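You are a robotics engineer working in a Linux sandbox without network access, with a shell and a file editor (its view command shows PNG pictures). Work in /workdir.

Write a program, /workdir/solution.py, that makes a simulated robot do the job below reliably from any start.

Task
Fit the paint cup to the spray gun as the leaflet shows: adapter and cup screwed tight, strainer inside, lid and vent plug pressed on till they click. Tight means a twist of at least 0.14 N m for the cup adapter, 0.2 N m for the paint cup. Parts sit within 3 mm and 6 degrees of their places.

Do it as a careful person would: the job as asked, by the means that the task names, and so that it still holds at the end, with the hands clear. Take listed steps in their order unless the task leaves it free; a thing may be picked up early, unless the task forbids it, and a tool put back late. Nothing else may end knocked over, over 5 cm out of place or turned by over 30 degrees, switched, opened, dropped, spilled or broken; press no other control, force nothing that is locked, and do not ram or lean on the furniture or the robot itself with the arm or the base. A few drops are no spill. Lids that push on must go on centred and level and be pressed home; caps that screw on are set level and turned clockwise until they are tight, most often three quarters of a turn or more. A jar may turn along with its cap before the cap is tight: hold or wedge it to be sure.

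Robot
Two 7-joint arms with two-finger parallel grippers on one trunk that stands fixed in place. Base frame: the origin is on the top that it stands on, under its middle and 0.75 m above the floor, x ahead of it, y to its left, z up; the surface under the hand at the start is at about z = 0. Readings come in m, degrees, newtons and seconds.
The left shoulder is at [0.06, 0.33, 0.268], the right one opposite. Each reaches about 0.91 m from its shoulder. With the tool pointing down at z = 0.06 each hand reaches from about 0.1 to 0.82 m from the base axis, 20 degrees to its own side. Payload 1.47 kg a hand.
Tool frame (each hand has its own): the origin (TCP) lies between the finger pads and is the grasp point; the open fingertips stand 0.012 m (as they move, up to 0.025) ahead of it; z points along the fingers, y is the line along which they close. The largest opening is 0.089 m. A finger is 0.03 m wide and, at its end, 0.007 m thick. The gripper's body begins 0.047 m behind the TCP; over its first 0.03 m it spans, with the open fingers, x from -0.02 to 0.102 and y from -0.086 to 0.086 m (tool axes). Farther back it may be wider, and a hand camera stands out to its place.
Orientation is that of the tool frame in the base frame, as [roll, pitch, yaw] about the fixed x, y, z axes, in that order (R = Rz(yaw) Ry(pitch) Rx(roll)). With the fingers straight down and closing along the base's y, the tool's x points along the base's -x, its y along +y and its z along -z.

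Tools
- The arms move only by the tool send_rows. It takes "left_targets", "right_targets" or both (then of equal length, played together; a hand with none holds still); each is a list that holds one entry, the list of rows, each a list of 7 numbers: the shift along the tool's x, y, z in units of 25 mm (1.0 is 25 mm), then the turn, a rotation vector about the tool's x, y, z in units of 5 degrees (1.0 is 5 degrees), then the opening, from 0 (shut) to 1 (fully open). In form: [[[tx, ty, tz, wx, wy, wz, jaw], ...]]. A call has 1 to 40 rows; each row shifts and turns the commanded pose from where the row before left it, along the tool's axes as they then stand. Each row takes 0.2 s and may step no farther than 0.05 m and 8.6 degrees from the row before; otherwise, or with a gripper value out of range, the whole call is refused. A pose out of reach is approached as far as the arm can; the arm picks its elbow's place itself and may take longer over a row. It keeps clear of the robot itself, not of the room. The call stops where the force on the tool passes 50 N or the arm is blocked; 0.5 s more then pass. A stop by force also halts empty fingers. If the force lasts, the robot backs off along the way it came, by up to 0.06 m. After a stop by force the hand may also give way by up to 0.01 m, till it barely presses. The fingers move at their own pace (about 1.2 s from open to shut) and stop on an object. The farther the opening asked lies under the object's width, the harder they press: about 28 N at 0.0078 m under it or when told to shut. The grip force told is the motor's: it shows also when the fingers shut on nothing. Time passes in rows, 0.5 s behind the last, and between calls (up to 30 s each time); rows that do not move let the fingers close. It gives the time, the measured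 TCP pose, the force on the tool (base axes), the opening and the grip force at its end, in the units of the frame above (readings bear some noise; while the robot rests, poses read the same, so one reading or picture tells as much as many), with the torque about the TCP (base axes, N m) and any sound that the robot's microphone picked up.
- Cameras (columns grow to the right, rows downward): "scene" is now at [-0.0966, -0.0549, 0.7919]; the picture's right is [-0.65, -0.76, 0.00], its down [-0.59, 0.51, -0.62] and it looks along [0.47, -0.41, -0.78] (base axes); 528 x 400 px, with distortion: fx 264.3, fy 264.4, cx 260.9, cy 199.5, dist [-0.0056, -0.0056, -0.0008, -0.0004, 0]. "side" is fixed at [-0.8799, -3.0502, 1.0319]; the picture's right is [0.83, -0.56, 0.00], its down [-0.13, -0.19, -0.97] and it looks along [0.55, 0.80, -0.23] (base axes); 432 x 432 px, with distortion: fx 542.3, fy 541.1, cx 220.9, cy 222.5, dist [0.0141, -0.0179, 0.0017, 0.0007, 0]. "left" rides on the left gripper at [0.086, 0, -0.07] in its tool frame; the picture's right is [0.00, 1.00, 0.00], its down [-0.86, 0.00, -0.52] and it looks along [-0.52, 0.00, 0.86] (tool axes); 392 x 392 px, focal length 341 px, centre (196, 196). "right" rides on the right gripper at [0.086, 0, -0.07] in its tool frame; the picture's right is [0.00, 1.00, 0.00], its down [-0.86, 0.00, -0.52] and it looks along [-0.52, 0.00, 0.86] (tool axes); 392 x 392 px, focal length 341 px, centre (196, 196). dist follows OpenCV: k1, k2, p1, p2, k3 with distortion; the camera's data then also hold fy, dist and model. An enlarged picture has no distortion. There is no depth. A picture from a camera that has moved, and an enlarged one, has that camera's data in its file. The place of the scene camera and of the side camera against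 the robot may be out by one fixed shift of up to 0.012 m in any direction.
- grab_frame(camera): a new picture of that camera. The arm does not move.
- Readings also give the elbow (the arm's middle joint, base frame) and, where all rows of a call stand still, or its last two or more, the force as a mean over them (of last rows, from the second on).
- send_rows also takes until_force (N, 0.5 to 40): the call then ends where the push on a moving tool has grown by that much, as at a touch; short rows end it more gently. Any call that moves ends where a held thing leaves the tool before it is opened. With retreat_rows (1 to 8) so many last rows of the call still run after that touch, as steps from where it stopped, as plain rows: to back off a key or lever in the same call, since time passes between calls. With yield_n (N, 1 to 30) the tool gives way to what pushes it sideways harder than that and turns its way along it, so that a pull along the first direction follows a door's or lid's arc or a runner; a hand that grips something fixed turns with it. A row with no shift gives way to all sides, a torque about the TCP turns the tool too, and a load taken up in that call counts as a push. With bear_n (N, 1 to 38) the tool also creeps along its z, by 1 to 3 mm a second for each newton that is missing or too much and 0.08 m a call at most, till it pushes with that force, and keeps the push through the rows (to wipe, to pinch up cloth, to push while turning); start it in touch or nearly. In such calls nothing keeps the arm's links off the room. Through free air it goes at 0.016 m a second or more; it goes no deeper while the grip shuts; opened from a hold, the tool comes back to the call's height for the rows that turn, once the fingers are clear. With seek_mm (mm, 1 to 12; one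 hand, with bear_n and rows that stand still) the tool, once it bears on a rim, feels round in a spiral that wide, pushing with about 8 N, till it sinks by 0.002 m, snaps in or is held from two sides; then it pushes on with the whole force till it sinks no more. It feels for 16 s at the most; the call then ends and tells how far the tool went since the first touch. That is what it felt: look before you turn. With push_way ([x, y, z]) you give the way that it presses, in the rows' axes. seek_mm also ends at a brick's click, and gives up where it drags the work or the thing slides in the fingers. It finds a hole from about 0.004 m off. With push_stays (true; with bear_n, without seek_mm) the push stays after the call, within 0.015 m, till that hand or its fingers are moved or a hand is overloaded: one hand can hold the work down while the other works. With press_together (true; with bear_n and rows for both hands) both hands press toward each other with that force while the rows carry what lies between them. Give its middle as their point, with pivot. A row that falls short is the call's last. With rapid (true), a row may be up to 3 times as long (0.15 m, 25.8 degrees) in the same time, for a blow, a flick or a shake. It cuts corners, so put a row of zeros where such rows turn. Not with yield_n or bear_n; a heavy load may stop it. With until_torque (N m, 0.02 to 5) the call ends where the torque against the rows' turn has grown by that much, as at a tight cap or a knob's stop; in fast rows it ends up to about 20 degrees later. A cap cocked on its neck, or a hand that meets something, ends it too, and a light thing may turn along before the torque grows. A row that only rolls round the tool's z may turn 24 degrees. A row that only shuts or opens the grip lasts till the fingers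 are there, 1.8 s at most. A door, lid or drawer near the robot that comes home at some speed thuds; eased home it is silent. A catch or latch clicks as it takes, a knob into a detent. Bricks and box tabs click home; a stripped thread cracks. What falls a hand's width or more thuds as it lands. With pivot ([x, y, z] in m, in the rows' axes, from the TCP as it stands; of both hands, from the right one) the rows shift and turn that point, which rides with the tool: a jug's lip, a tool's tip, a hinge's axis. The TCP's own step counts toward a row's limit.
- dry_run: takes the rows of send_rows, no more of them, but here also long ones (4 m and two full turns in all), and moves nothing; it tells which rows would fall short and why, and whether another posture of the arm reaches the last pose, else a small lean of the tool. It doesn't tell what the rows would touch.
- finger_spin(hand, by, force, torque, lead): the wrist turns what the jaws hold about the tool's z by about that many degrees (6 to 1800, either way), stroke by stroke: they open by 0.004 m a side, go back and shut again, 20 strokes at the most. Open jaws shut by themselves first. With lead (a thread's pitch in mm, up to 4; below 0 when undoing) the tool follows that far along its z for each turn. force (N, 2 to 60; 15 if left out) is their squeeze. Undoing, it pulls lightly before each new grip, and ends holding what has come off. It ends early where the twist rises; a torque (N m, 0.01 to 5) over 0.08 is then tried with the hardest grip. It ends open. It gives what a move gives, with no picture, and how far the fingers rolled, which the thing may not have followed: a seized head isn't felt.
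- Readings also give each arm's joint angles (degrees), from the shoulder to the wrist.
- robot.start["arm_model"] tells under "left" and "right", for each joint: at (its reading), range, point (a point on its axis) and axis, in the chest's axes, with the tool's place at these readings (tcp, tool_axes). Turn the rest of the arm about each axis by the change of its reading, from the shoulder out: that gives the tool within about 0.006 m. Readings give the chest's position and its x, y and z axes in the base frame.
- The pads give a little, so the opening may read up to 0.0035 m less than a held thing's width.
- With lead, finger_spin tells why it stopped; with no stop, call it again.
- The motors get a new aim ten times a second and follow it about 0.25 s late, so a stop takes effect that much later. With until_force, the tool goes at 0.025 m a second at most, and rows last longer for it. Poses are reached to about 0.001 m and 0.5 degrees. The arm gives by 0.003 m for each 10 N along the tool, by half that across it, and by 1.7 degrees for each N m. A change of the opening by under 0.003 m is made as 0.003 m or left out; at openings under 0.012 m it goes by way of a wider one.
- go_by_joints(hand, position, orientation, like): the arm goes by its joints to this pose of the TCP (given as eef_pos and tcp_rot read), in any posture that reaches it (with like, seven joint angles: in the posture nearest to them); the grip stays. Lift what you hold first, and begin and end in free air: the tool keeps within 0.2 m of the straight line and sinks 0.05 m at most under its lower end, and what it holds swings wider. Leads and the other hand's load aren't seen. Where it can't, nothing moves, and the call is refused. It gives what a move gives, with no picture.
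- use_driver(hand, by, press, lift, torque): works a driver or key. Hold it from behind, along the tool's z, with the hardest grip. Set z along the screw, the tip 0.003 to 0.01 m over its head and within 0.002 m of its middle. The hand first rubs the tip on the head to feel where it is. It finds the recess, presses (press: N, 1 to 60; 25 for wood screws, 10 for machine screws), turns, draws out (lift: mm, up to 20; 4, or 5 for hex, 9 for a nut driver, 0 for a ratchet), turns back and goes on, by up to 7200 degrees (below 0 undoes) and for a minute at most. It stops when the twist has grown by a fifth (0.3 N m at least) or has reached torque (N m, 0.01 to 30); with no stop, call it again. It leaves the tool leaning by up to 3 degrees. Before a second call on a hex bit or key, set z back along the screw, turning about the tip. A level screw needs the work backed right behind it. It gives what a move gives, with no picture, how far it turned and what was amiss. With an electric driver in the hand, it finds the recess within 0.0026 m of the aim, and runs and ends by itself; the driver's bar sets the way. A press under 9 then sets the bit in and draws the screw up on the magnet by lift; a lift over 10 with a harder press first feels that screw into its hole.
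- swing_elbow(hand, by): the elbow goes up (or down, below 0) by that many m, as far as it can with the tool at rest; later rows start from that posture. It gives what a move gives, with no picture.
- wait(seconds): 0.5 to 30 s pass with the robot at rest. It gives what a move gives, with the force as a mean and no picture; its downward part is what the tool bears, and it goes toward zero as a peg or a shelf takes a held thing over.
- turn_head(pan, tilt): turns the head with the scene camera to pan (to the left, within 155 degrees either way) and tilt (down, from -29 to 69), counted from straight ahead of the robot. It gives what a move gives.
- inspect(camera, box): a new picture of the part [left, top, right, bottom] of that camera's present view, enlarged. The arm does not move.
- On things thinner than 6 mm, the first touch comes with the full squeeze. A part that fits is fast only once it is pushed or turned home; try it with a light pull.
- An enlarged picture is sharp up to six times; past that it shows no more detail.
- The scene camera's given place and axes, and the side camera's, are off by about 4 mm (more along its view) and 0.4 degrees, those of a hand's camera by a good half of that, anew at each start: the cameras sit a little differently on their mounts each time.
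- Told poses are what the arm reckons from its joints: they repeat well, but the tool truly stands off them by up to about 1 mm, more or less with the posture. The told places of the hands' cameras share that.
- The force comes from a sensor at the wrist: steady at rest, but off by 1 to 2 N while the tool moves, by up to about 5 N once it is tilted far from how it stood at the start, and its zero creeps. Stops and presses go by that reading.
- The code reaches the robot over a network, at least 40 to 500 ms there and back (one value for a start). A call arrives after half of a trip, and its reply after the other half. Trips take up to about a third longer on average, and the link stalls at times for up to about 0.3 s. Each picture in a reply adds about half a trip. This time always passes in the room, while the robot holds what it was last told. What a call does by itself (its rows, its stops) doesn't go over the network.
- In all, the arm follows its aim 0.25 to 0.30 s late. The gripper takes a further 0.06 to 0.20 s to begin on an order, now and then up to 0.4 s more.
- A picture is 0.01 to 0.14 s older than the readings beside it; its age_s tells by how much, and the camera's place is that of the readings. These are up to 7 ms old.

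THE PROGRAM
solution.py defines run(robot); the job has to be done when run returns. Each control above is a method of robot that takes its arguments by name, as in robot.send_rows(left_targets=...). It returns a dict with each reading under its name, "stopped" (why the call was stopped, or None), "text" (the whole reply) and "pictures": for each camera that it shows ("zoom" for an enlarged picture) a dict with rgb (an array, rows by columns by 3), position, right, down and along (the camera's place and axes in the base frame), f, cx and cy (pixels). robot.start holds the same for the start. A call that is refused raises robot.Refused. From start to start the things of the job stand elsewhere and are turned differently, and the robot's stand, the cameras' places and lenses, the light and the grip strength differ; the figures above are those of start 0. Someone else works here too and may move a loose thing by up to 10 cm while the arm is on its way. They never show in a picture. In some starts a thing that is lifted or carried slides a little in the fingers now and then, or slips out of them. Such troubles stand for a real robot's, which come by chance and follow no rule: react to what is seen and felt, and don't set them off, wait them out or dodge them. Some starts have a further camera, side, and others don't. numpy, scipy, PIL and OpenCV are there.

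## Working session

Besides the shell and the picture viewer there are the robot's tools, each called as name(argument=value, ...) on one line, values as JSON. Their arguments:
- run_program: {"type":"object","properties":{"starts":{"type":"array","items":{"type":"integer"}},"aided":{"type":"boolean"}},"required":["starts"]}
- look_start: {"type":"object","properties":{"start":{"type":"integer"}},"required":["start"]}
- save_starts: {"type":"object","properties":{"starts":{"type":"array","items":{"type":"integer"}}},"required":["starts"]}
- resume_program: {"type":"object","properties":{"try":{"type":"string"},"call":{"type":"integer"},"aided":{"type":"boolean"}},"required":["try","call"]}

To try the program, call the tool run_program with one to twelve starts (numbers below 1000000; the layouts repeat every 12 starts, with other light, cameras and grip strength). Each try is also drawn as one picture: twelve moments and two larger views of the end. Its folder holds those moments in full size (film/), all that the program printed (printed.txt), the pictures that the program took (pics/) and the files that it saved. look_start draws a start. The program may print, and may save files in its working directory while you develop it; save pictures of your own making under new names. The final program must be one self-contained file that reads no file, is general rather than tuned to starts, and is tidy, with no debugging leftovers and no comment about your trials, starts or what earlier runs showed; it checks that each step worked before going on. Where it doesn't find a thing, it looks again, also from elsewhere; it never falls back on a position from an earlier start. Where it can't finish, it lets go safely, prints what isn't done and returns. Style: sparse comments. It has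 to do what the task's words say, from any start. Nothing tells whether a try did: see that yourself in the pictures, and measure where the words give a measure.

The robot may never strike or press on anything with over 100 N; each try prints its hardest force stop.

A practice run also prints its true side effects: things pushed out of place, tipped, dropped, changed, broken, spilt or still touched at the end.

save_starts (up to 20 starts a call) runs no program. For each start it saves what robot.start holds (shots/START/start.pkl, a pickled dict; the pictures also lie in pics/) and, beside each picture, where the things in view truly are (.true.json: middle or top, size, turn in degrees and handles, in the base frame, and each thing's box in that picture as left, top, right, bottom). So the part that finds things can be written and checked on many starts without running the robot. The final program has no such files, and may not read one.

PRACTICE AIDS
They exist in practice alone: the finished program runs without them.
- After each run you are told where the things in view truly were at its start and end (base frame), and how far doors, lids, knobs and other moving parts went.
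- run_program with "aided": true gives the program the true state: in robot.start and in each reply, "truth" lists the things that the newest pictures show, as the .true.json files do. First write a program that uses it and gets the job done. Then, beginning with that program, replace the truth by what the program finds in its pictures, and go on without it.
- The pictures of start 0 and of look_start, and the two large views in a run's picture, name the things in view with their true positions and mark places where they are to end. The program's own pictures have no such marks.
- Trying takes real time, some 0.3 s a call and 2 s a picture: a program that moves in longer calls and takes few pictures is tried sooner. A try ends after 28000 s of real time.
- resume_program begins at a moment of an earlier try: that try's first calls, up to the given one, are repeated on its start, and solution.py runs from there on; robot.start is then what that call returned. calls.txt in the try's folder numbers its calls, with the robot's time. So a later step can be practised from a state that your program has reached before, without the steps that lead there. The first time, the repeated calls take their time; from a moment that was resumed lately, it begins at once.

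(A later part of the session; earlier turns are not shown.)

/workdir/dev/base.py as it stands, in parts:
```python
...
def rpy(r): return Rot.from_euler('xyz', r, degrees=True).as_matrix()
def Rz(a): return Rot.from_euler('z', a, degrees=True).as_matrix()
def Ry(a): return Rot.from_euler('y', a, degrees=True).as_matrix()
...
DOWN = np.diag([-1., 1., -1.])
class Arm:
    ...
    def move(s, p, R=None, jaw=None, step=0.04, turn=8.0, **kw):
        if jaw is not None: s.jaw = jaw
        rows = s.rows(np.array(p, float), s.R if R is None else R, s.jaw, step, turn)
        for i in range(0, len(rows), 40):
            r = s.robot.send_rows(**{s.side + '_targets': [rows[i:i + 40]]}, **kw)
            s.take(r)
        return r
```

run_program(starts=[0], aided=true)

```text
start 0: the program ran to its end; ended at 9 s after 14 calls; force stops 0; side effects: none; picture: runs/002_start0/film.png
truly, at the start (base frame, m): spray gun middle [0.27, -0.294, 0.098], turned -93.0 degrees; paint strainer middle [0.34, -0.196, 0.017], turned -16.0 degrees; cup adapter middle [0.192, -0.206, 0.021], turned 1.0 degrees; paint cup middle [0.289, -0.428, 0.05], turned -93.0 degrees; cup lid middle [0.211, -0.429, 0.016], turned 168.0 degrees; vent plug middle [0.176, -0.248, 0.02], turned -93.0 degrees; purple tape roll middle [0.511, -0.432, 0.023], turned 90.0 degrees; desk calendar middle [0.565, 0.095, 0.064], turned 94.0 degrees; webcam middle [0.351, 0.108, 0.044], turned 90.0 degrees; spray gun board middle [0.239, -0.302, 0.015], turned -93.0 degrees; spray gun leaflet middle [0.648, -0.25, 0.133], turned -90.0 degrees; computer monitor power button middle [0.491, 0.303, 0.084], slid to -0.0 (shut 0.0, open 0.004); computer mouse middle [0.465, 0.27, 0.019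], turned 170.0 degrees
truly, at the end (base frame, m): spray gun middle [0.27, -0.294, 0.098], turned -93.0 degrees; paint strainer middle [0.34, -0.196, 0.017], turned -16.0 degrees; cup adapter middle [0.192, -0.206, 0.021], turned 1.0 degrees; paint cup middle [0.289, -0.428, 0.05], turned -93.0 degrees; cup lid middle [0.211, -0.429, 0.016], turned 168.0 degrees; vent plug middle [0.176, -0.248, 0.02], turned -93.0 degrees; spray gun board middle [0.239, -0.302, 0.015], turned -93.0 degrees; purple tape roll middle [0.511, -0.432, 0.023], turned 90.0 degrees; computer monitor power button middle [0.491, 0.303, 0.084], slid to -0.0 (shut 0.0, open 0.004); webcam middle [0.351, 0.108, 0.044], turned 90.0 degrees; spray gun leaflet middle [0.648, -0.25, 0.133], turned -90.0 degrees; computer monitor middle [0.499, 0.569, 0.213], turned -80.0 degrees; portable hard drive middle [0.29, 0.24, 0.011], turned 98.0 degrees
truly, parts that move: computer monitor power button slides from 0 (shut) to 4 (open) mm: -0 at the start, -0 to -0 on the way, -0 at the end
chest position: [-0.0002, -0.0001, 0.268]
chest axes: [[1.0, 0.0, 0.0], [0.0, 1.0, 0.0], [0.0, 0.0, 1.0]]
head pan, tilt: [-40.9, 51.4]
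taken
1.00 times; it has an f, cx and cy of its own
{'position': array([ 0.3129, -0.2489,  0.3574]), 'right': array([ 1.1e-03,  1.0e+00, -2.0e-04]), 'down': array([ 5.592e-01, -5.000e-04,  8.290e-01]), 'along': array([ 0.829 , -0.001 , -0.5592]), 'f': 341.0, 'cx': 196.0, 'cy': 196.0, 'age_s': 0.043, 'rgb': (392, 392, 3)}
2.00 times; it has an f, cx and cy of its own
{'position': array([ 0.3129, -0.249 ,  0.3574]), 'right': array([0.0011, 1.    , 0.    ]), 'down': array([ 5.594e-01, -7.000e-04,  8.289e-01]), 'along': array([ 0.8289, -0.0009, -0.5594]), 'f': 681.9, 'cx': 392.0, 'cy': 392.0, 'age_s': 0.024, 'rgb': (392, 392, 3)}
2.00 times; it has an f, cx and cy of its own
{'position': array([ 0.3129, -0.2491,  0.3574]), 'right': array([0.0011, 1.    , 0.    ]), 'down': array([ 5.595e-01, -6.000e-04,  8.288e-01]), 'along': array([ 0.8288, -0.0009, -0.5595]), 'f': 681.9, 'cx': 0.0, 'cy': 392.0, 'age_s': 0.038, 'rgb': (392, 392, 3)}
2.00 times; it has an f, cx and cy of its own
{'position': array([ 0.3129, -0.2491,  0.3574]), 'right': array([ 1.1e-03,  1.0e+00, -1.0e-04]), 'down': array([ 5.595e-01, -6.000e-04,  8.288e-01]), 'along': array([ 0.8288, -0.001 , -0.5595]), 'f': 681.9, 'cx': 392.0, 'cy': 0.0, 'age_s': 0.022, 'rgb': (392, 392, 3)}
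2.00 times; it has an f, cx and cy of its own
{'position': array([ 0.3129, -0.2491,  0.3574]), 'right': array([ 1.1e-03,  1.0e+00, -2.0e-04]), 'down': array([ 5.595e-01, -5.000e-04,  8.289e-01]), 'along': array([ 0.8289, -0.001 , -0.5595]), 'f': 681.9, 'cx': 0.0, 'cy': 0.0, 'age_s': 0.05, 'rgb': (392, 392, 3)}
time: 7.9
left_eef_pos: [0.3505, 0.1997, 0.4496]
left_tcp_rot: [179.9, 0.0, -179.9]
left_ft_force: [0.0, -0.1, -0.1]
left_torque: [0.0, 0.01, 0.0]
left_opening: 0.0887
left_grasp_force: 0.0
left_joint angles: [24.5, -25.6, -0.2, 104.6, -0.1, 101.0, -155.6]
left_elbow: [-0.0119, 0.3631, 0.5549]
right_eef_pos: [0.3001, -0.3009, 0.3297]
right_tcp_rot: [179.7, -30.0, -179.9]
right_ft_force: [0.0, -0.1, 0.1]
right_torque: [0.03, 0.01, -0.01]
right_opening: 0.0887
right_grasp_force: 0.0
right_joint angles: [-52.3, -30.6, 43.4, 118.9, 12.6, 113.6, 163.6]
right_elbow: [0.0169, -0.2158, 0.5401]
right joints allow a turn about the tool's z of: [100.0, -360.0]
chest position: [-0.0002, -0.0001, 0.268]
chest axes: [[1.0, 0.0, 0.0], [0.0, 1.0, 0.0], [0.0, 0.0, 1.0]]
head pan, tilt: [-40.9, 51.4]
```

```bash
cd /workdir; ls -R runs/002_start0; head -50 runs/002_start0/printed.txt; cat runs/002_start0/calls.txt
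```

```text
runs/002_start0:
calls.txt
film
film.png
pics
printed.txt
solution.py

runs/002_start0/film:
00_0s.png
01_0s.png
02_0s.png
03_5s.png
04_5s.png
05_5s.png
06_5s.png
07_5s.png
08_5s.png
09_9s.png
10_9s.png
11_9s.png

runs/002_start0/pics:
000_left.json
000_left.png
000_right.json
000_right.png
000_scene.json
000_scene.png
000_side.json
000_side.png
003_right.json
003_right.png
004_zoom.json
004_zoom.png
005_zoom.json
005_zoom.png
006_zoom.json
006_zoom.png
007_zoom.json
007_zoom.png
009_zoom.json
009_zoom.png
011_right.json
011_right.png
012_zoom.json
012_zoom.png
013_zoom.json
013_zoom.png
014_zoom.json
014_zoom.png
015_zoom.json
015_zoom.png
/workdir/runs/002_start0 3.13.15 (main, Aug  5 2026, 12:25:43) [GCC 15.3.0]
['Refused', '_answer', '_n', 'start']
time: 2.2
left_eef_pos: [0.3501, 0.2001, 0.4494]
left_tcp_rot: [180.0, 0.0, -179.9]
left_ft_force: [0.1, -0.1, 0.1]
left_torque: [0.01, 0.02, 0.01]
left_opening: 0.0887
left_grasp_force: 0.1
left_joint angles: [24.5, -25.7, -0.2, 104.7, -0.1, 101.0, -155.6]
left_elbow: [-0.0119, 0.3631, 0.5549]
right_eef_pos: [0.3786, -0.4255, 0.3278]
right_tcp_rot: [180.0, 0.1, -179.9]
right_ft_force: [0.0, 0.1, 0.0]
right_torque: [-0.01, 0.01, 0.0]
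right_opening: 0.0887
right_grasp_force: 0.1
right_joint angles: [-57.9, -34.6, 30.3, 126.8, 16.7, 84.2, 145.9]
right_elbow: [0.0139, -0.207, 0.535]
left joints allow a turn about the tool's z of: [20.0, -360.0]
chest position: [-0.0002, -0.0001, 0.268]
chest axes: [[1.0, 0.0001, 0.0], [-0.0001, 1.0, 0.0], [0.0, 0.0, 1.0]]
head pan, tilt: [-40.9, 51.4]
dict_keys(['stopped', 'text', 'time', 'left_eef_pos', 'left_tcp_rot', 'left_ft_force', 'left_torque', 'left_opening', 'left_grasp_force', 'left_joint angles', 'left_elbow', 'right_eef_pos', 'right_tcp_rot', 'right_ft_force', 'right_torque', 'right_opening', 'right_grasp_force', 'right_joint angles', 'right_elbow', "left joints allow a turn about the tool's z of", 'chest position', 'chest axes', 'head pan, tilt', 'truth', 'pictures']) []
time: 4.0
left_eef_pos: [0.3505, 0.1997, 0.4495]
left_tcp_rot: [179.9, 0.0, -179.9]
left_ft_force: [0.0, 0.1, -0.1]
left_torque: [-0.02, 0.0, 0.01]
left_opening: 0.0887
left_grasp_force: 0.1
left_joint angles: [24.5, -25.6, -0.2, 104.6, -0.1, 101.0, -155.6]
left_elbow: [-0.0119, 0.3631, 0.5549]
right_eef_pos: [0.4194, -0.2498, 0.3295]
right_tcp_rot: [-179.8, 24.9, 179.9]
right_ft_force: [-0.1, -0.2, 0.0]
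right_torque: [0.03, -0.03, 0.02]
right_opening: 0.0887
right_grasp_force: 0.0
right_joint angles: [-42.5, -58.5, 39.5, 141.1, 41.1, 66.9, 159.6]
right_elbow: [-0.086, -0.1509, 0.4561]
right joints allow a turn about the tool's z of: [20.0, -360.0]
chest position: [-0.0002, -0.0001, 0.268]
chest axes: [[1.0, 0.0, 0.0], [0.0, 1.0, 0.0], [0.0, 0.0, 1.0]]
head pan, tilt: [-40.9, 51.4]
taken
1.00 times; it has an f, cx and cy of its own
{'position': array([ 0.3129, -0.2489,  0.3574]), 'right': array([ 1.1e-03,  1.0e+00, -2.0e-04]), 'down': array([ 5.592e-01, -5.000e-04,  8.290e-01]), 'along': array([ 0.829 , -0.001 , -0.5592]), 'f': 341.0, 'cx': 196.0, 'cy': 196.0, 'age_s': 0.043, 'rgb': (392, 392, 3)}
2.00 times; it has an f, cx and cy of its own
{'position': array([ 0.3129, -0.249 ,  0.3574]), 'right': array([0.0011, 1.    , 0.    ]), 'down': array([ 5.594e-01, -7.000e-04,  8.289e-01]), 'along': array([ 0.8289, -0.0009, -0.5594]), 'f': 681.9, 'cx': 392.0, 'cy': 392.0, 'age_s': 0.024, 'rgb': (392, 392, 3)}
1 2.2 s send_rows
2 4.0 s send_rows
3 4.2 s grab_frame
4 4.4 s inspect
5 4.7 s inspect
6 5.0 s inspect
7 5.3 s inspect
8 5.6 s inspect
9 7.9 s send_rows
10 8.1 s grab_frame
11 8.4 s inspect
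12 8.7 s inspect
13 9.0 s inspect
14 9.3 s inspect
```

```bash
cd /workdir; python3 -c "
import cv2,numpy as np
d='runs/002_start0/pics/'
def m(n,o,rot=False):
    i=[cv2.imread(d+f'{k:03d}_zoom.png') for k in n]
    im=np.vstack([np.hstack(i[:2]),np.hstack(i[2:])])
    if rot: im=im[::-1,::-1]
    cv2.imwrite(o,cv2.resize(im,None,fx=1.6,fy=1.6,interpolation=cv2.INTER_CUBIC))
m([5,6,7,9],'dev/a.png',True); m([12,13,14,15],'dev/b.png')
"
```

```text
(no output)
```

View /workdir/dev/a.png

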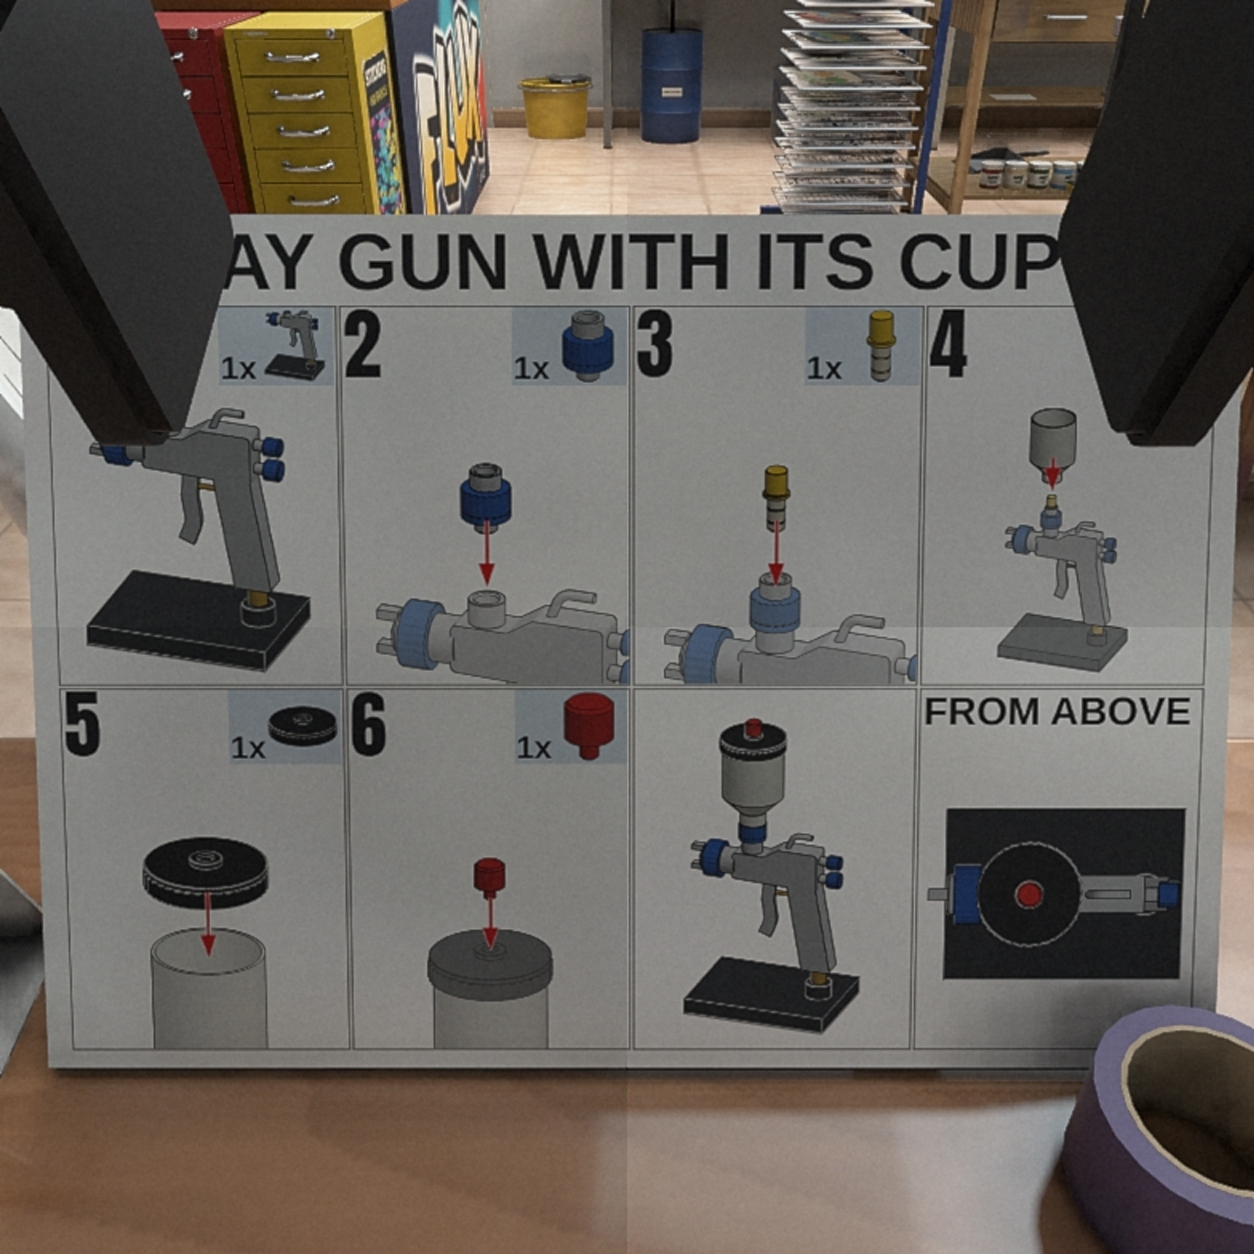

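View /workdir/dev/b.png

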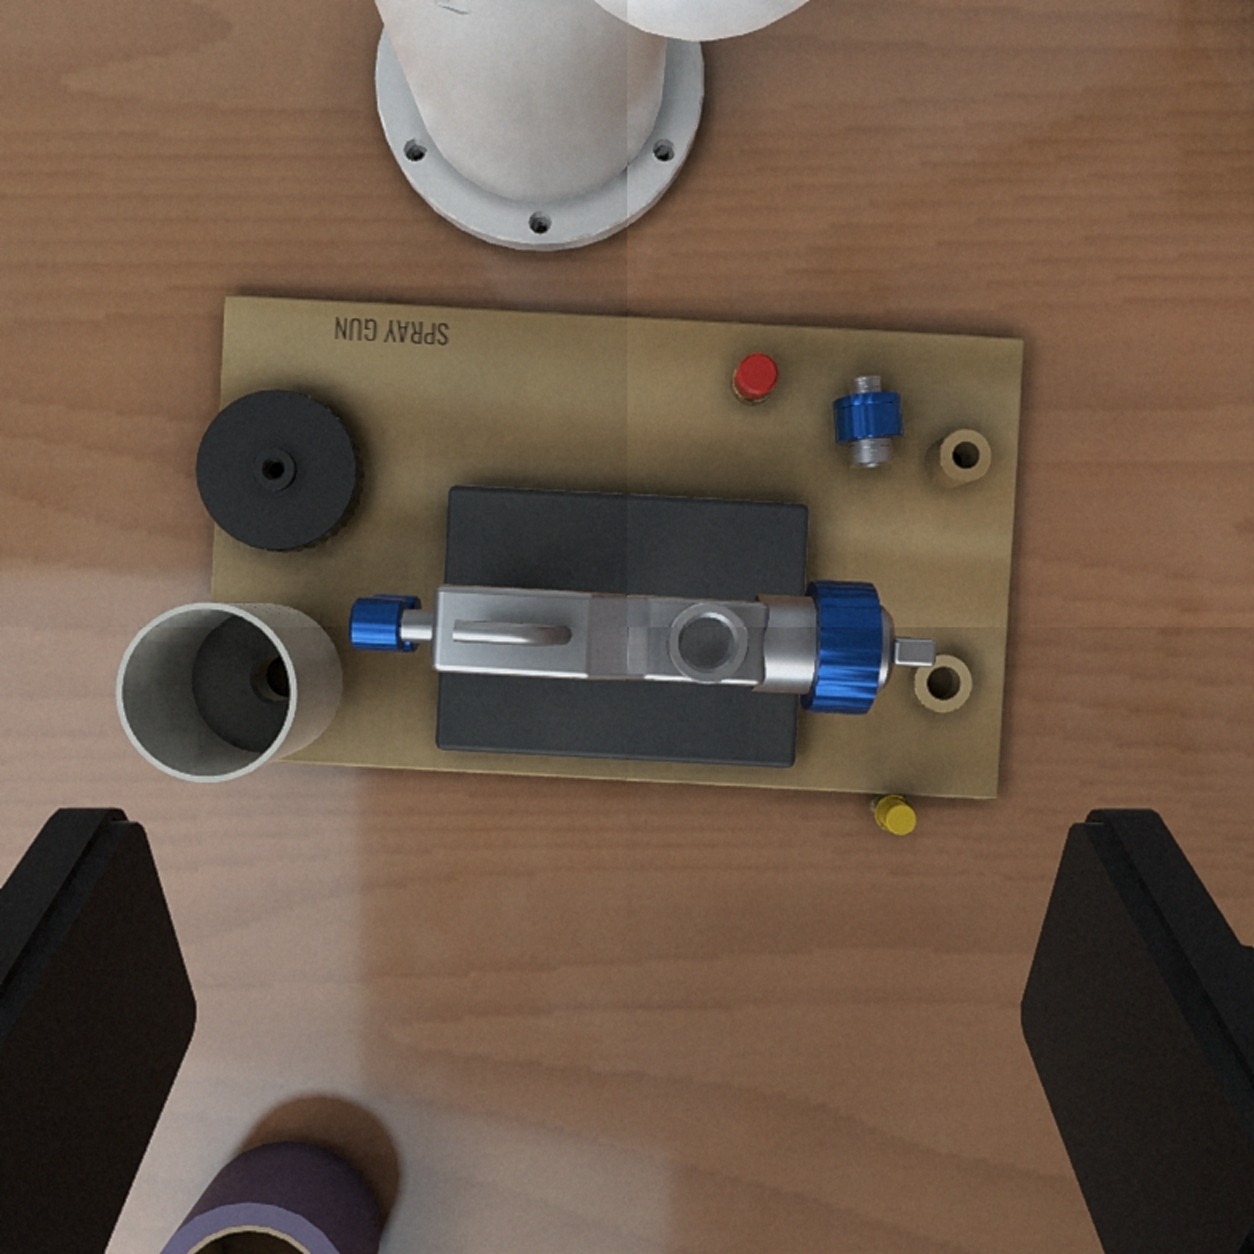

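```bash
cd /workdir; cat > dev/camoff.py <<'E'
exec(open('/workdir/dev/base.py').read())
ims=[]
for i in range(12):
    d=pickle.load(open(f'shots/{i}/start.pkl','rb'))
    for s in ('left','right'):
        p=d['pictures'][s]; R=rpy(d[s+'_tcp_rot']); 
        C=R.T@np.array([p['right'],p['down'],p['along']]).T
        print(i,s,np.round(R.T@(p['position']-d[s+'_eef_pos'])*1000,1),np.round(C[:,0],4),np.round(C[:,2],4),p['f'],p['cx'],p['cy'],p['rgb'].shape,d[s+'_opening'])
    ims.append(d['pictures']['right']['rgb'][:,:,::-1])
cv2.imwrite('dev/a.png',np.vstack([np.hstack([cv2.resize(i,(392,392)) for i in ims[r*4:r*4+4]]) for r in range(3)]))
E
python3 dev/camoff.py
cat > solution.py <<'E'
exec(open('/workdir/dev/base.py').read())
CAMP=np.array([0.086,0,-0.07]); AL=np.array([-0.5165,0,0.8563])
def proj(p,X):
    d=np.array(X)-p['position']; z=d@p['along']
    return p['cx']+p['f']*(d@p['right'])/z, p['cy']+p['f']*(d@p['down'])/z, z
def run(robot):
    A = Arm(robot, 'right'); L = Arm(robot, 'left')
    r = L.move([0.35, 0.2, 0.45])
    out=[]
    def shot(X,size,name):
        p=robot.grab_frame(camera='right')['pictures']['right']
        u,v,z=proj(p,X); h=max(33,size/2*p['f']/z)
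        u=min(max(u,h),392-h); v=min(max(v,h),392-h)
        r=robot.inspect(camera='right',box=[u-h,v-h,u+h,v+h])
        out.append((name,r['pictures']['zoom'],A.p,A.R))
        print(name,r['text'],r.get('truth'))
    r = A.move([0.30, -0.30, 0.33], Ry(30) @ DOWN)
    shot([0.192,-0.206,0.021],0.05,'adapter')
    shot([0.27,-0.26,0.17],0.08,'inlet')
    r = A.move([0.40, -0.20, 0.30], Ry(30) @ DOWN)
    r = A.move([0.45, -0.20, 0.12], Rz(180) @ DOWN)
    r = A.move([0.42, -0.18, 0.07], Rz(180) @ Ry(-25) @ DOWN)
    shot([0.34,-0.196,0.017],0.05,'strainer')
    shot([0.192,-0.206,0.021],0.05,'adapter')
    shot([0.176,-0.248,0.02],0.05,'plug')
    r = A.move([0.45, -0.20, 0.25], Rz(180) @ Ry(-25) @ DOWN)
    r = A.move([0.42, -0.35, 0.22], Rz(180) @ Ry(-35) @ DOWN)
    shot([0.27,-0.29,0.1],0.25,'gun')
    shot([0.27,-0.26,0.165],0.08,'gun')
    shot([0.289,-0.428,0.05],0.12,'cup')
    pickle.dump(out,open('out.pkl','wb'))
E
```

```text
0 left [ 86.8  -0.4 -70.2] [ 7.e-04  1.e+00 -8.e-04] [-0.5162  0.0011  0.8565] 341.0 196.0 196.0 (392, 392, 3) 0.0887
0 right [ 84.7   0.9 -70.1] [ 1.1e-03  1.0e+00 -1.0e-04] [-5.162e-01  7.000e-04  8.565e-01] 341.0 196.0 196.0 (392, 392, 3) 0.0887
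1 left [ 85.    0.8 -70.2] [-7.0e-04  1.0e+00  1.7e-03] [-0.5163 -0.0017  0.8564] 341.0 196.0 196.0 (392, 392, 3) 0.0888
1 right [ 85.8  -1.2 -70.3] [-5.e-04  1.e+00  5.e-04] [-5.174e-01 -7.000e-04  8.558e-01] 341.0 196.0 196.0 (392, 392, 3) 0.0888
2 left [ 86.2  -0.8 -70.4] [-1.e-04  1.e+00 -6.e-04] [-5.171e-01  4.000e-04  8.559e-01] 341.0 196.0 196.0 (392, 392, 3) 0.0887
2 right [ 85.4   1.2 -70.5] [-1.3e-03  1.0e+00 -3.0e-04] [-5.162e-01 -4.000e-04  8.565e-01] 341.0 196.0 196.0 (392, 392, 3) 0.0887
3 left [ 86.7  -0.7 -70.2] [1.8e-03 1.0e+00 1.0e-04] [-0.5167  0.0009  0.8562] 341.0 196.0 196.0 (392, 392, 3) 0.0887
3 right [ 85.1   1.  -70.3] [1.1e-03 1.0e+00 4.0e-04] [-5.163e-01  2.000e-04  8.564e-01] 341.0 196.0 196.0 (392, 392, 3) 0.0887
4 left [ 85.    0.1 -70.5] [-2.0e-04  1.0e+00  1.1e-03] [-0.5185 -0.0011  0.8551] 341.0 196.0 196.0 (392, 392, 3) 0.0887
4 right [ 86.5  -0.4 -70.2] [-2.0e-04  1.0e+00  1.1e-03] [-0.5189 -0.0011  0.8548] 341.0 196.0 196.0 (392, 392, 3) 0.0887
5 left [ 84.8  -0.4 -70.3] [-9.e-04  1.e+00  1.e-04] [-5.168e-01 -5.000e-04  8.561e-01] 341.0 196.0 196.0 (392, 392, 3) 0.0888
5 right [ 86.6  -0.1 -70.3] [-1.e-04  1.e+00  5.e-04] [-5.159e-01 -6.000e-04  8.567e-01] 341.0 196.0 196.0 (392, 392, 3) 0.0888
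6 left [ 85.    0.9 -70.2] [7.e-04 1.e+00 4.e-04] [-5.177e-01 -1.000e-04  8.556e-01] 341.0 196.0 196.0 (392, 392, 3) 0.0888
6 right [ 85.7  -1.3 -70.3] [1.1e-03 1.0e+00 2.0e-04] [-5.171e-01  4.000e-04  8.559e-01] 341.0 196.0 196.0 (392, 392, 3) 0.0888
7 left [ 85.6  -0.9 -70.4] [-5.e-04  1.e+00 -2.e-04] [-0.5165 -0.      0.8562] 341.0 196.0 196.0 (392, 392, 3) 0.0888
7 right [ 86.7   1.1 -70.2] [-0.0017  1.      0.0012] [-0.5169 -0.0019  0.8561] 341.0 196.0 196.0 (392, 392, 3) 0.0888
8 left [ 86.4   0.2 -70.3] [-6.e-04  1.e+00 -3.e-04] [-0.5186 -0.      0.855 ] 341.0 196.0 196.0 (392, 392, 3) 0.0887
8 right [ 84.8   0.2 -70.3] [ 7.e-04  1.e+00 -8.e-04] [-0.5175  0.0009  0.8557] 341.0 196.0 196.0 (392, 392, 3) 0.0887
9 left [ 85.8  -1.  -70.2] [ 5.0e-04  1.0e+00 -1.4e-03] [-0.5171  0.0016  0.8559] 341.0 196.0 196.0 (392, 392, 3) 0.0889
9 right [ 86.4   1.2 -70.1] [-6.e-04  1.e+00 -4.e-04] [-0.5175 -0.      0.8557] 341.0 196.0 196.0 (392, 392, 3) 0.0889
10 left [ 85.8  -1.  -70.3] [-1.7e-03  1.0e+00 -7.0e-04] [-5.166e-01 -3.000e-04  8.562e-01] 341.0 196.0 196.0 (392, 392, 3) 0.0888
10 right [ 86.7   1.  -70.1] [-2.e-03  1.e+00 -5.e-04] [-5.167e-01 -6.000e-04  8.562e-01] 341.0 196.0 196.0 (392, 392, 3) 0.0888
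11 left [ 86.6  -0.  -70.3] [3.e-04 1.e+00 7.e-04] [-5.168e-01 -4.000e-04  8.561e-01] 341.0 196.0 196.0 (392, 392, 3) 0.0888
11 right [ 84.9   1.  -70. ] [-1.e-04  1.e+00  2.e-04] [-5.167e-01 -2.000e-04  8.561e-01] 341.0 196.0 196.0 (392, 392, 3) 0.0888
```

View /workdir/dev/a.png

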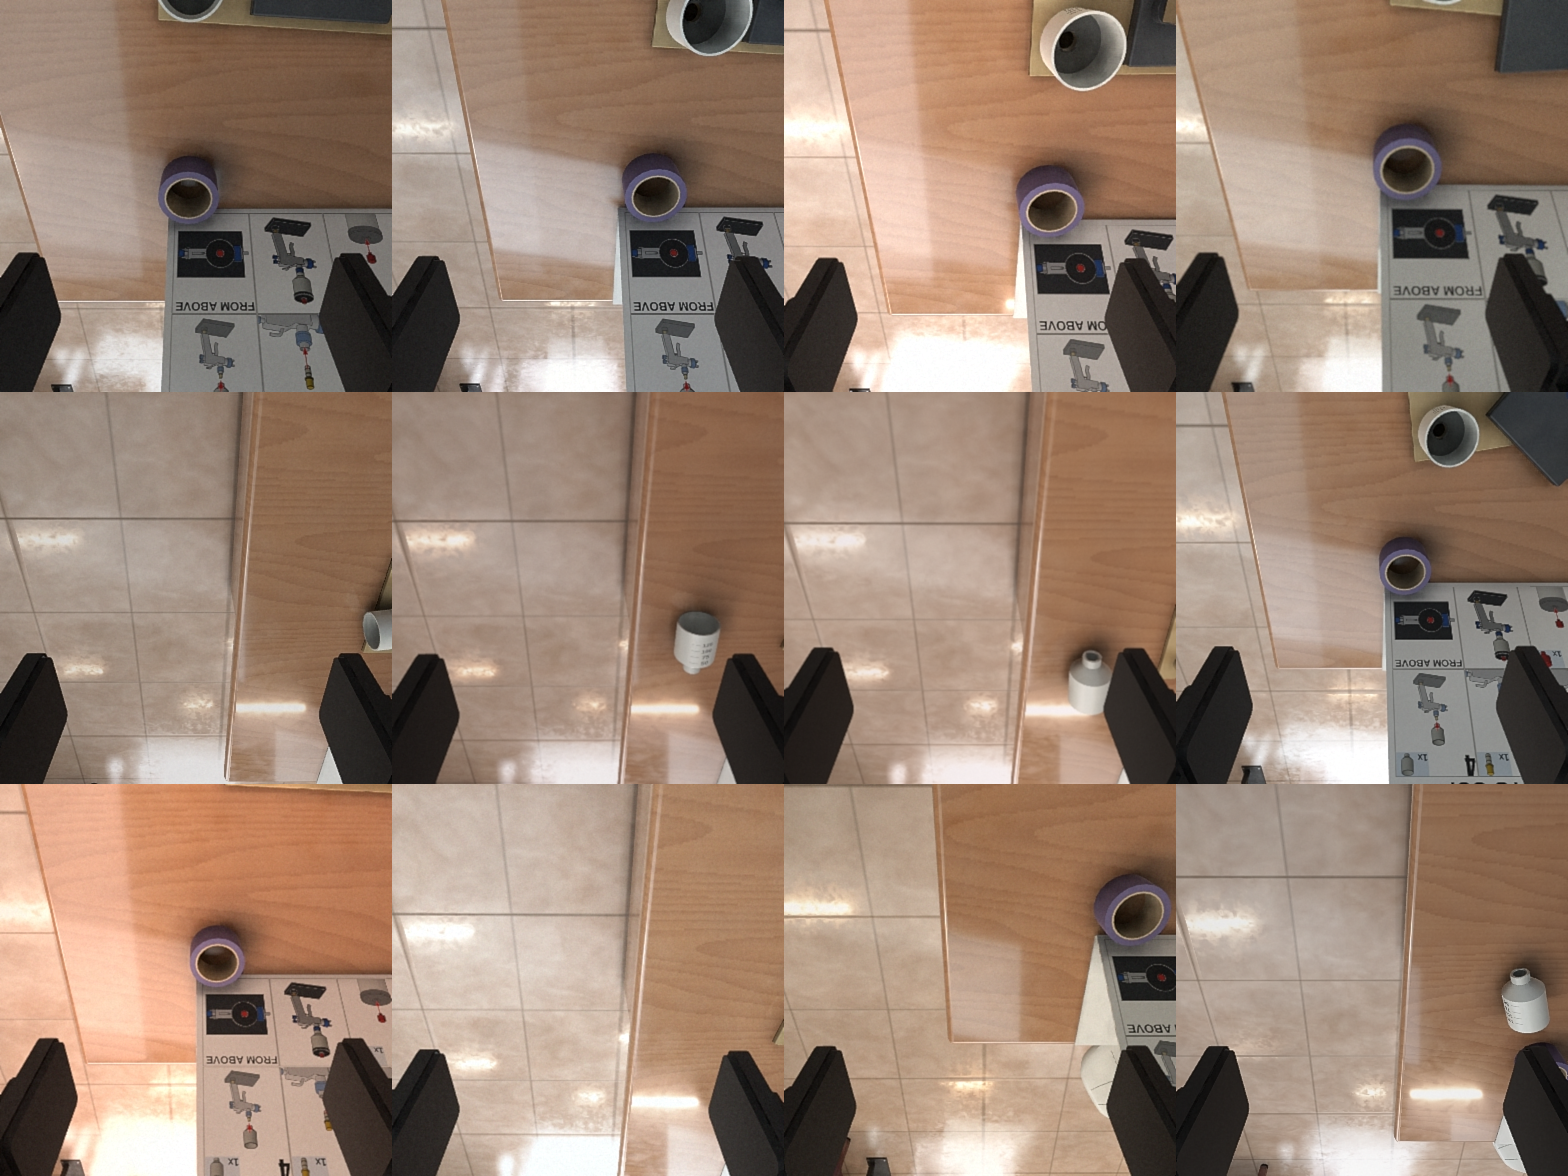

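```bash
cd /workdir; python3 - <<'E'
s=open('solution.py').read()
s=s.replace("r = A.move([0.45, -0.20, 0.12], Rz(180) @ DOWN)","r = A.move([0.42, -0.20, 0.30], Rz(90) @ DOWN)\n    r = A.move([0.40, -0.15, 0.30], Rz(180) @ DOWN)\n    r = A.move([0.36, -0.12, 0.15], Rz(180) @ Ry(-15)@DOWN); print(r['text'])")
s=s.replace("r = A.move([0.42, -0.18, 0.07], Rz(180) @ Ry(-25) @ DOWN)","r = A.move([0.38, -0.15, 0.07], Rz(180) @ Ry(-20) @ DOWN); print(r['text'])")
s=s.replace("[0.45, -0.20, 0.25], Rz(180) @ Ry(-25)","[0.38, -0.15, 0.27], Rz(180) @ Ry(-20)").replace("[0.42, -0.35, 0.22], Rz(180) @ Ry(-35)","[0.40, -0.33, 0.22], Rz(180) @ Ry(-35)")
open('solution.py','w').write(s)
E
```

```text
(no output)
```

run_program(starts=[0], aided=true)

```text
start 0: the program ran to its end; ended at 24 s after 25 calls; force stops 0; side effects: none; picture: runs/003_start0/film.png
truly, at the start (base frame, m): spray gun middle [0.27, -0.294, 0.098], turned -93.0 degrees; paint strainer middle [0.34, -0.196, 0.017], turned -16.0 degrees; cup adapter middle [0.192, -0.206, 0.021], turned 1.0 degrees; paint cup middle [0.289, -0.428, 0.05], turned -93.0 degrees; cup lid middle [0.211, -0.429, 0.016], turned 168.0 degrees; vent plug middle [0.176, -0.248, 0.02], turned -93.0 degrees; purple tape roll middle [0.511, -0.432, 0.023], turned 90.0 degrees; desk calendar middle [0.565, 0.095, 0.064], turned 94.0 degrees; webcam middle [0.351, 0.108, 0.044], turned 90.0 degrees; spray gun board middle [0.239, -0.302, 0.015], turned -93.0 degrees; spray gun leaflet middle [0.648, -0.25, 0.133], turned -90.0 degrees; computer monitor power button middle [0.491, 0.303, 0.084], slid to -0.0 (shut 0.0, open 0.004); computer mouse middle [0.465, 0.27, 0.019], turned 170.0 degrees
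truly, at the end (base frame, m): spray gun middle [0.27, -0.294, 0.098], turned -93.0 degrees; paint strainer middle [0.34, -0.196, 0.017], turned -16.0 degrees; cup adapter middle [0.192, -0.206, 0.021], turned 1.0 degrees; paint cup middle [0.289, -0.428, 0.05], turned -93.0 degrees; cup lid middle [0.211, -0.429, 0.016], turned 168.0 degrees; vent plug middle [0.176, -0.248, 0.02], turned -93.0 degrees; purple tape roll middle [0.511, -0.432, 0.023], turned 90.0 degrees; spray gun board middle [0.239, -0.302, 0.015], turned -93.0 degrees; spray gun leaflet middle [0.648, -0.25, 0.133], turned -90.0 degrees; computer monitor power button middle [0.491, 0.303, 0.084], slid to -0.0 (shut 0.0, open 0.004); webcam middle [0.351, 0.108, 0.044], turned 90.0 degrees; computer monitor middle [0.499, 0.569, 0.213], turned -80.0 degrees; portable hard drive middle [0.29, 0.24, 0.011], turned 98.0 degrees
truly, parts that move: computer monitor power button slides from 0 (shut) to 4 (open) mm: -0 at the start, -0 to -0 on the way, -0 at the end
 0.302, 0.084]], 'moves': 'slides', 'axis': [0.98, 0.17, 0.0], 'now': -0.0, 'shut_open': [0.0, 0.004]}, {'name': 'webcam', 'centre': [0.351, 0.108, 0.044], 'size': [0.113, 0.097, 0.089], 'yaw': 90.0, 'tilt': 0, 'foot_top_z': [0.0, 0.089]}, {'name': 'computer monitor', 'centre': [0.499, 0.569, 0.213], 'size': [0.61, 0.166, 0.425], 'yaw': -80.0, 'tilt': 0, 'foot_top_z': [0.0, 0.425]}, {'name': 'portable hard drive', 'centre': [0.29, 0.24, 0.011], 'size': [0.125, 0.08, 0.022], 'yaw': 98.0, 'tilt': 0, 'foot_top_z': [0.0, 0.022]}]
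cup 2.64 times; it has an f, cx and cy of its own [{'name': 'spray gun', 'centre': [0.27, -0.294, 0.098], 'size': [0.146, 0.1, 0.179], 'yaw': -93.0, 'tilt': 0, 'foot_top_z': [0.008, 0.187]}, {'name': 'paint strainer', 'centre': [0.34, -0.196, 0.017], 'size': [0.014, 0.014, 0.033], 'yaw': -16.0, 'tilt': 0, 'foot_top_z': [0.0, 0.033]}, {'name': 'cup adapter', 'centre': [0.192, -0.206, 0.021], 'size': [0.025, 0.025, 0.033], 'yaw': 1.0, 'tilt': 90, 'foot_top_z': [0.008, 0.033]}, {'name': 'paint cup', 'centre': [0.289, -0.428, 0.05], 'size': [0.056, 0.056, 0.084], 'yaw': -93.0, 'tilt': 0, 'foot_top_z': [0.008, 0.092]}, {'name': 'cup lid', 'centre': [0.211, -0.429, 0.016], 'size': [0.061, 0.061, 0.015], 'yaw': 168.0, 'tilt': 0, 'foot_top_z': [0.008, 0.023]}, {'name': 'vent plug', 'centre': [0.176, -0.248, 0.02], 'size': [0.015, 0.015, 0.019], 'yaw': -93.0, 'tilt': 0, 'foot_top_z': [0.01, 0.029]}, {'name': 'purple tape roll', 'centre': [0.511, -0.432, 0.023], 'size': [0.074, 0.07, 0.045], 'yaw': 90.0, 'tilt': 0, 'foot_top_z': [0.0, 0.045]}, {'name': 'spray gun board', 'centre': [0.239, -0.302, 0.015], 'size': [0.31, 0.18, 0.029], 'yaw': -93.0, 'tilt': 0, 'foot_top_z': [0.0, 0.029]}, {'name': 'spray gun leaflet', 'centre': [0.648, -0.25, 0.133], 'size': [0.42, 0.193, 0.265], 'yaw': -90.0, 'tilt': 0, 'foot_top_z': [0.0, 0.265]}, {'name': 'computer monitor power button', 'centre': [0.491, 0.303, 0.084], 'handles': [[0.487, 0.302, 0.084]], 'moves': 'slides', 'axis': [0.98, 0.17, 0.0], 'now': -0.0, 'shut_open': [0.0, 0.004]}, {'name': 'webcam', 'centre': [0.351, 0.108, 0.044], 'size': [0.113, 0.097, 0.089], 'yaw': 90.0, 'tilt': 0, 'foot_top_z': [0.0, 0.089]}, {'name': 'computer monitor', 'centre': [0.499, 0.569, 0.213], 'size': [0.61, 0.166, 0.425], 'yaw': -80.0, 'tilt': 0, 'foot_top_z':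 [0.0, 0.425]}, {'name': 'portable hard drive', 'centre': [0.29, 0.24, 0.011], 'size': [0.125, 0.08, 0.022], 'yaw': 98.0, 'tilt': 0, 'foot_top_z': [0.0, 0.022]}]
```

```bash
cd /workdir; grep -E "right_(eef|tcp|joint)|times" runs/003_start0/printed.txt | cut -c1-100; python3 -c "
import cv2,numpy as np,pickle
o=pickle.load(open('runs/003_start0/out.pkl','rb'))
i=[x[1]['rgb'][:,:,::-1] for x in o]
cv2.imwrite('dev/a.png',np.vstack([np.hstack(i[:4]),np.hstack(i[4:])]))
"
```

```text
adapter 5.94 times; it has an f, cx and cy of its own [{'name': 'spray gun', 'centre': [0.27, -0.294
inlet 3.78 times; it has an f, cx and cy of its own [{'name': 'spray gun', 'centre': [0.27, -0.294, 
right_eef_pos: [0.3584, -0.1199, 0.1503]
right_tcp_rot: [180.0, 15.4, 0.1]
right_joint angles: [-22.6, -6.4, 52.3, 133.1, 13.7, 65.1, 21.6]
right_eef_pos: [0.3807, -0.1505, 0.0699]
right_tcp_rot: [180.0, 19.9, -0.4]
right_joint angles: [-25.2, 14.4, 50.5, 132.9, -2.8, 55.8, 28.5]
strainer 3.90 times; it has an f, cx and cy of its own [{'name': 'spray gun', 'centre': [0.27, -0.29
adapter 5.94 times; it has an f, cx and cy of its own [{'name': 'spray gun', 'centre': [0.27, -0.294
plug 5.94 times; it has an f, cx and cy of its own [{'name': 'spray gun', 'centre': [0.27, -0.294, 0
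gun 1.25 times; it has an f, cx and cy of its own [{'name': 'spray gun', 'centre': [0.27, -0.294, 0.
gun 3.54 times; it has an f, cx and cy of its own [{'name': 'spray gun', 'centre': [0.27, -0.294, 0.
cup 2.64 times; it has an f, cx and cy of its own [{'name': 'spray gun', 'centre': [0.27, -0.294, 0.
```

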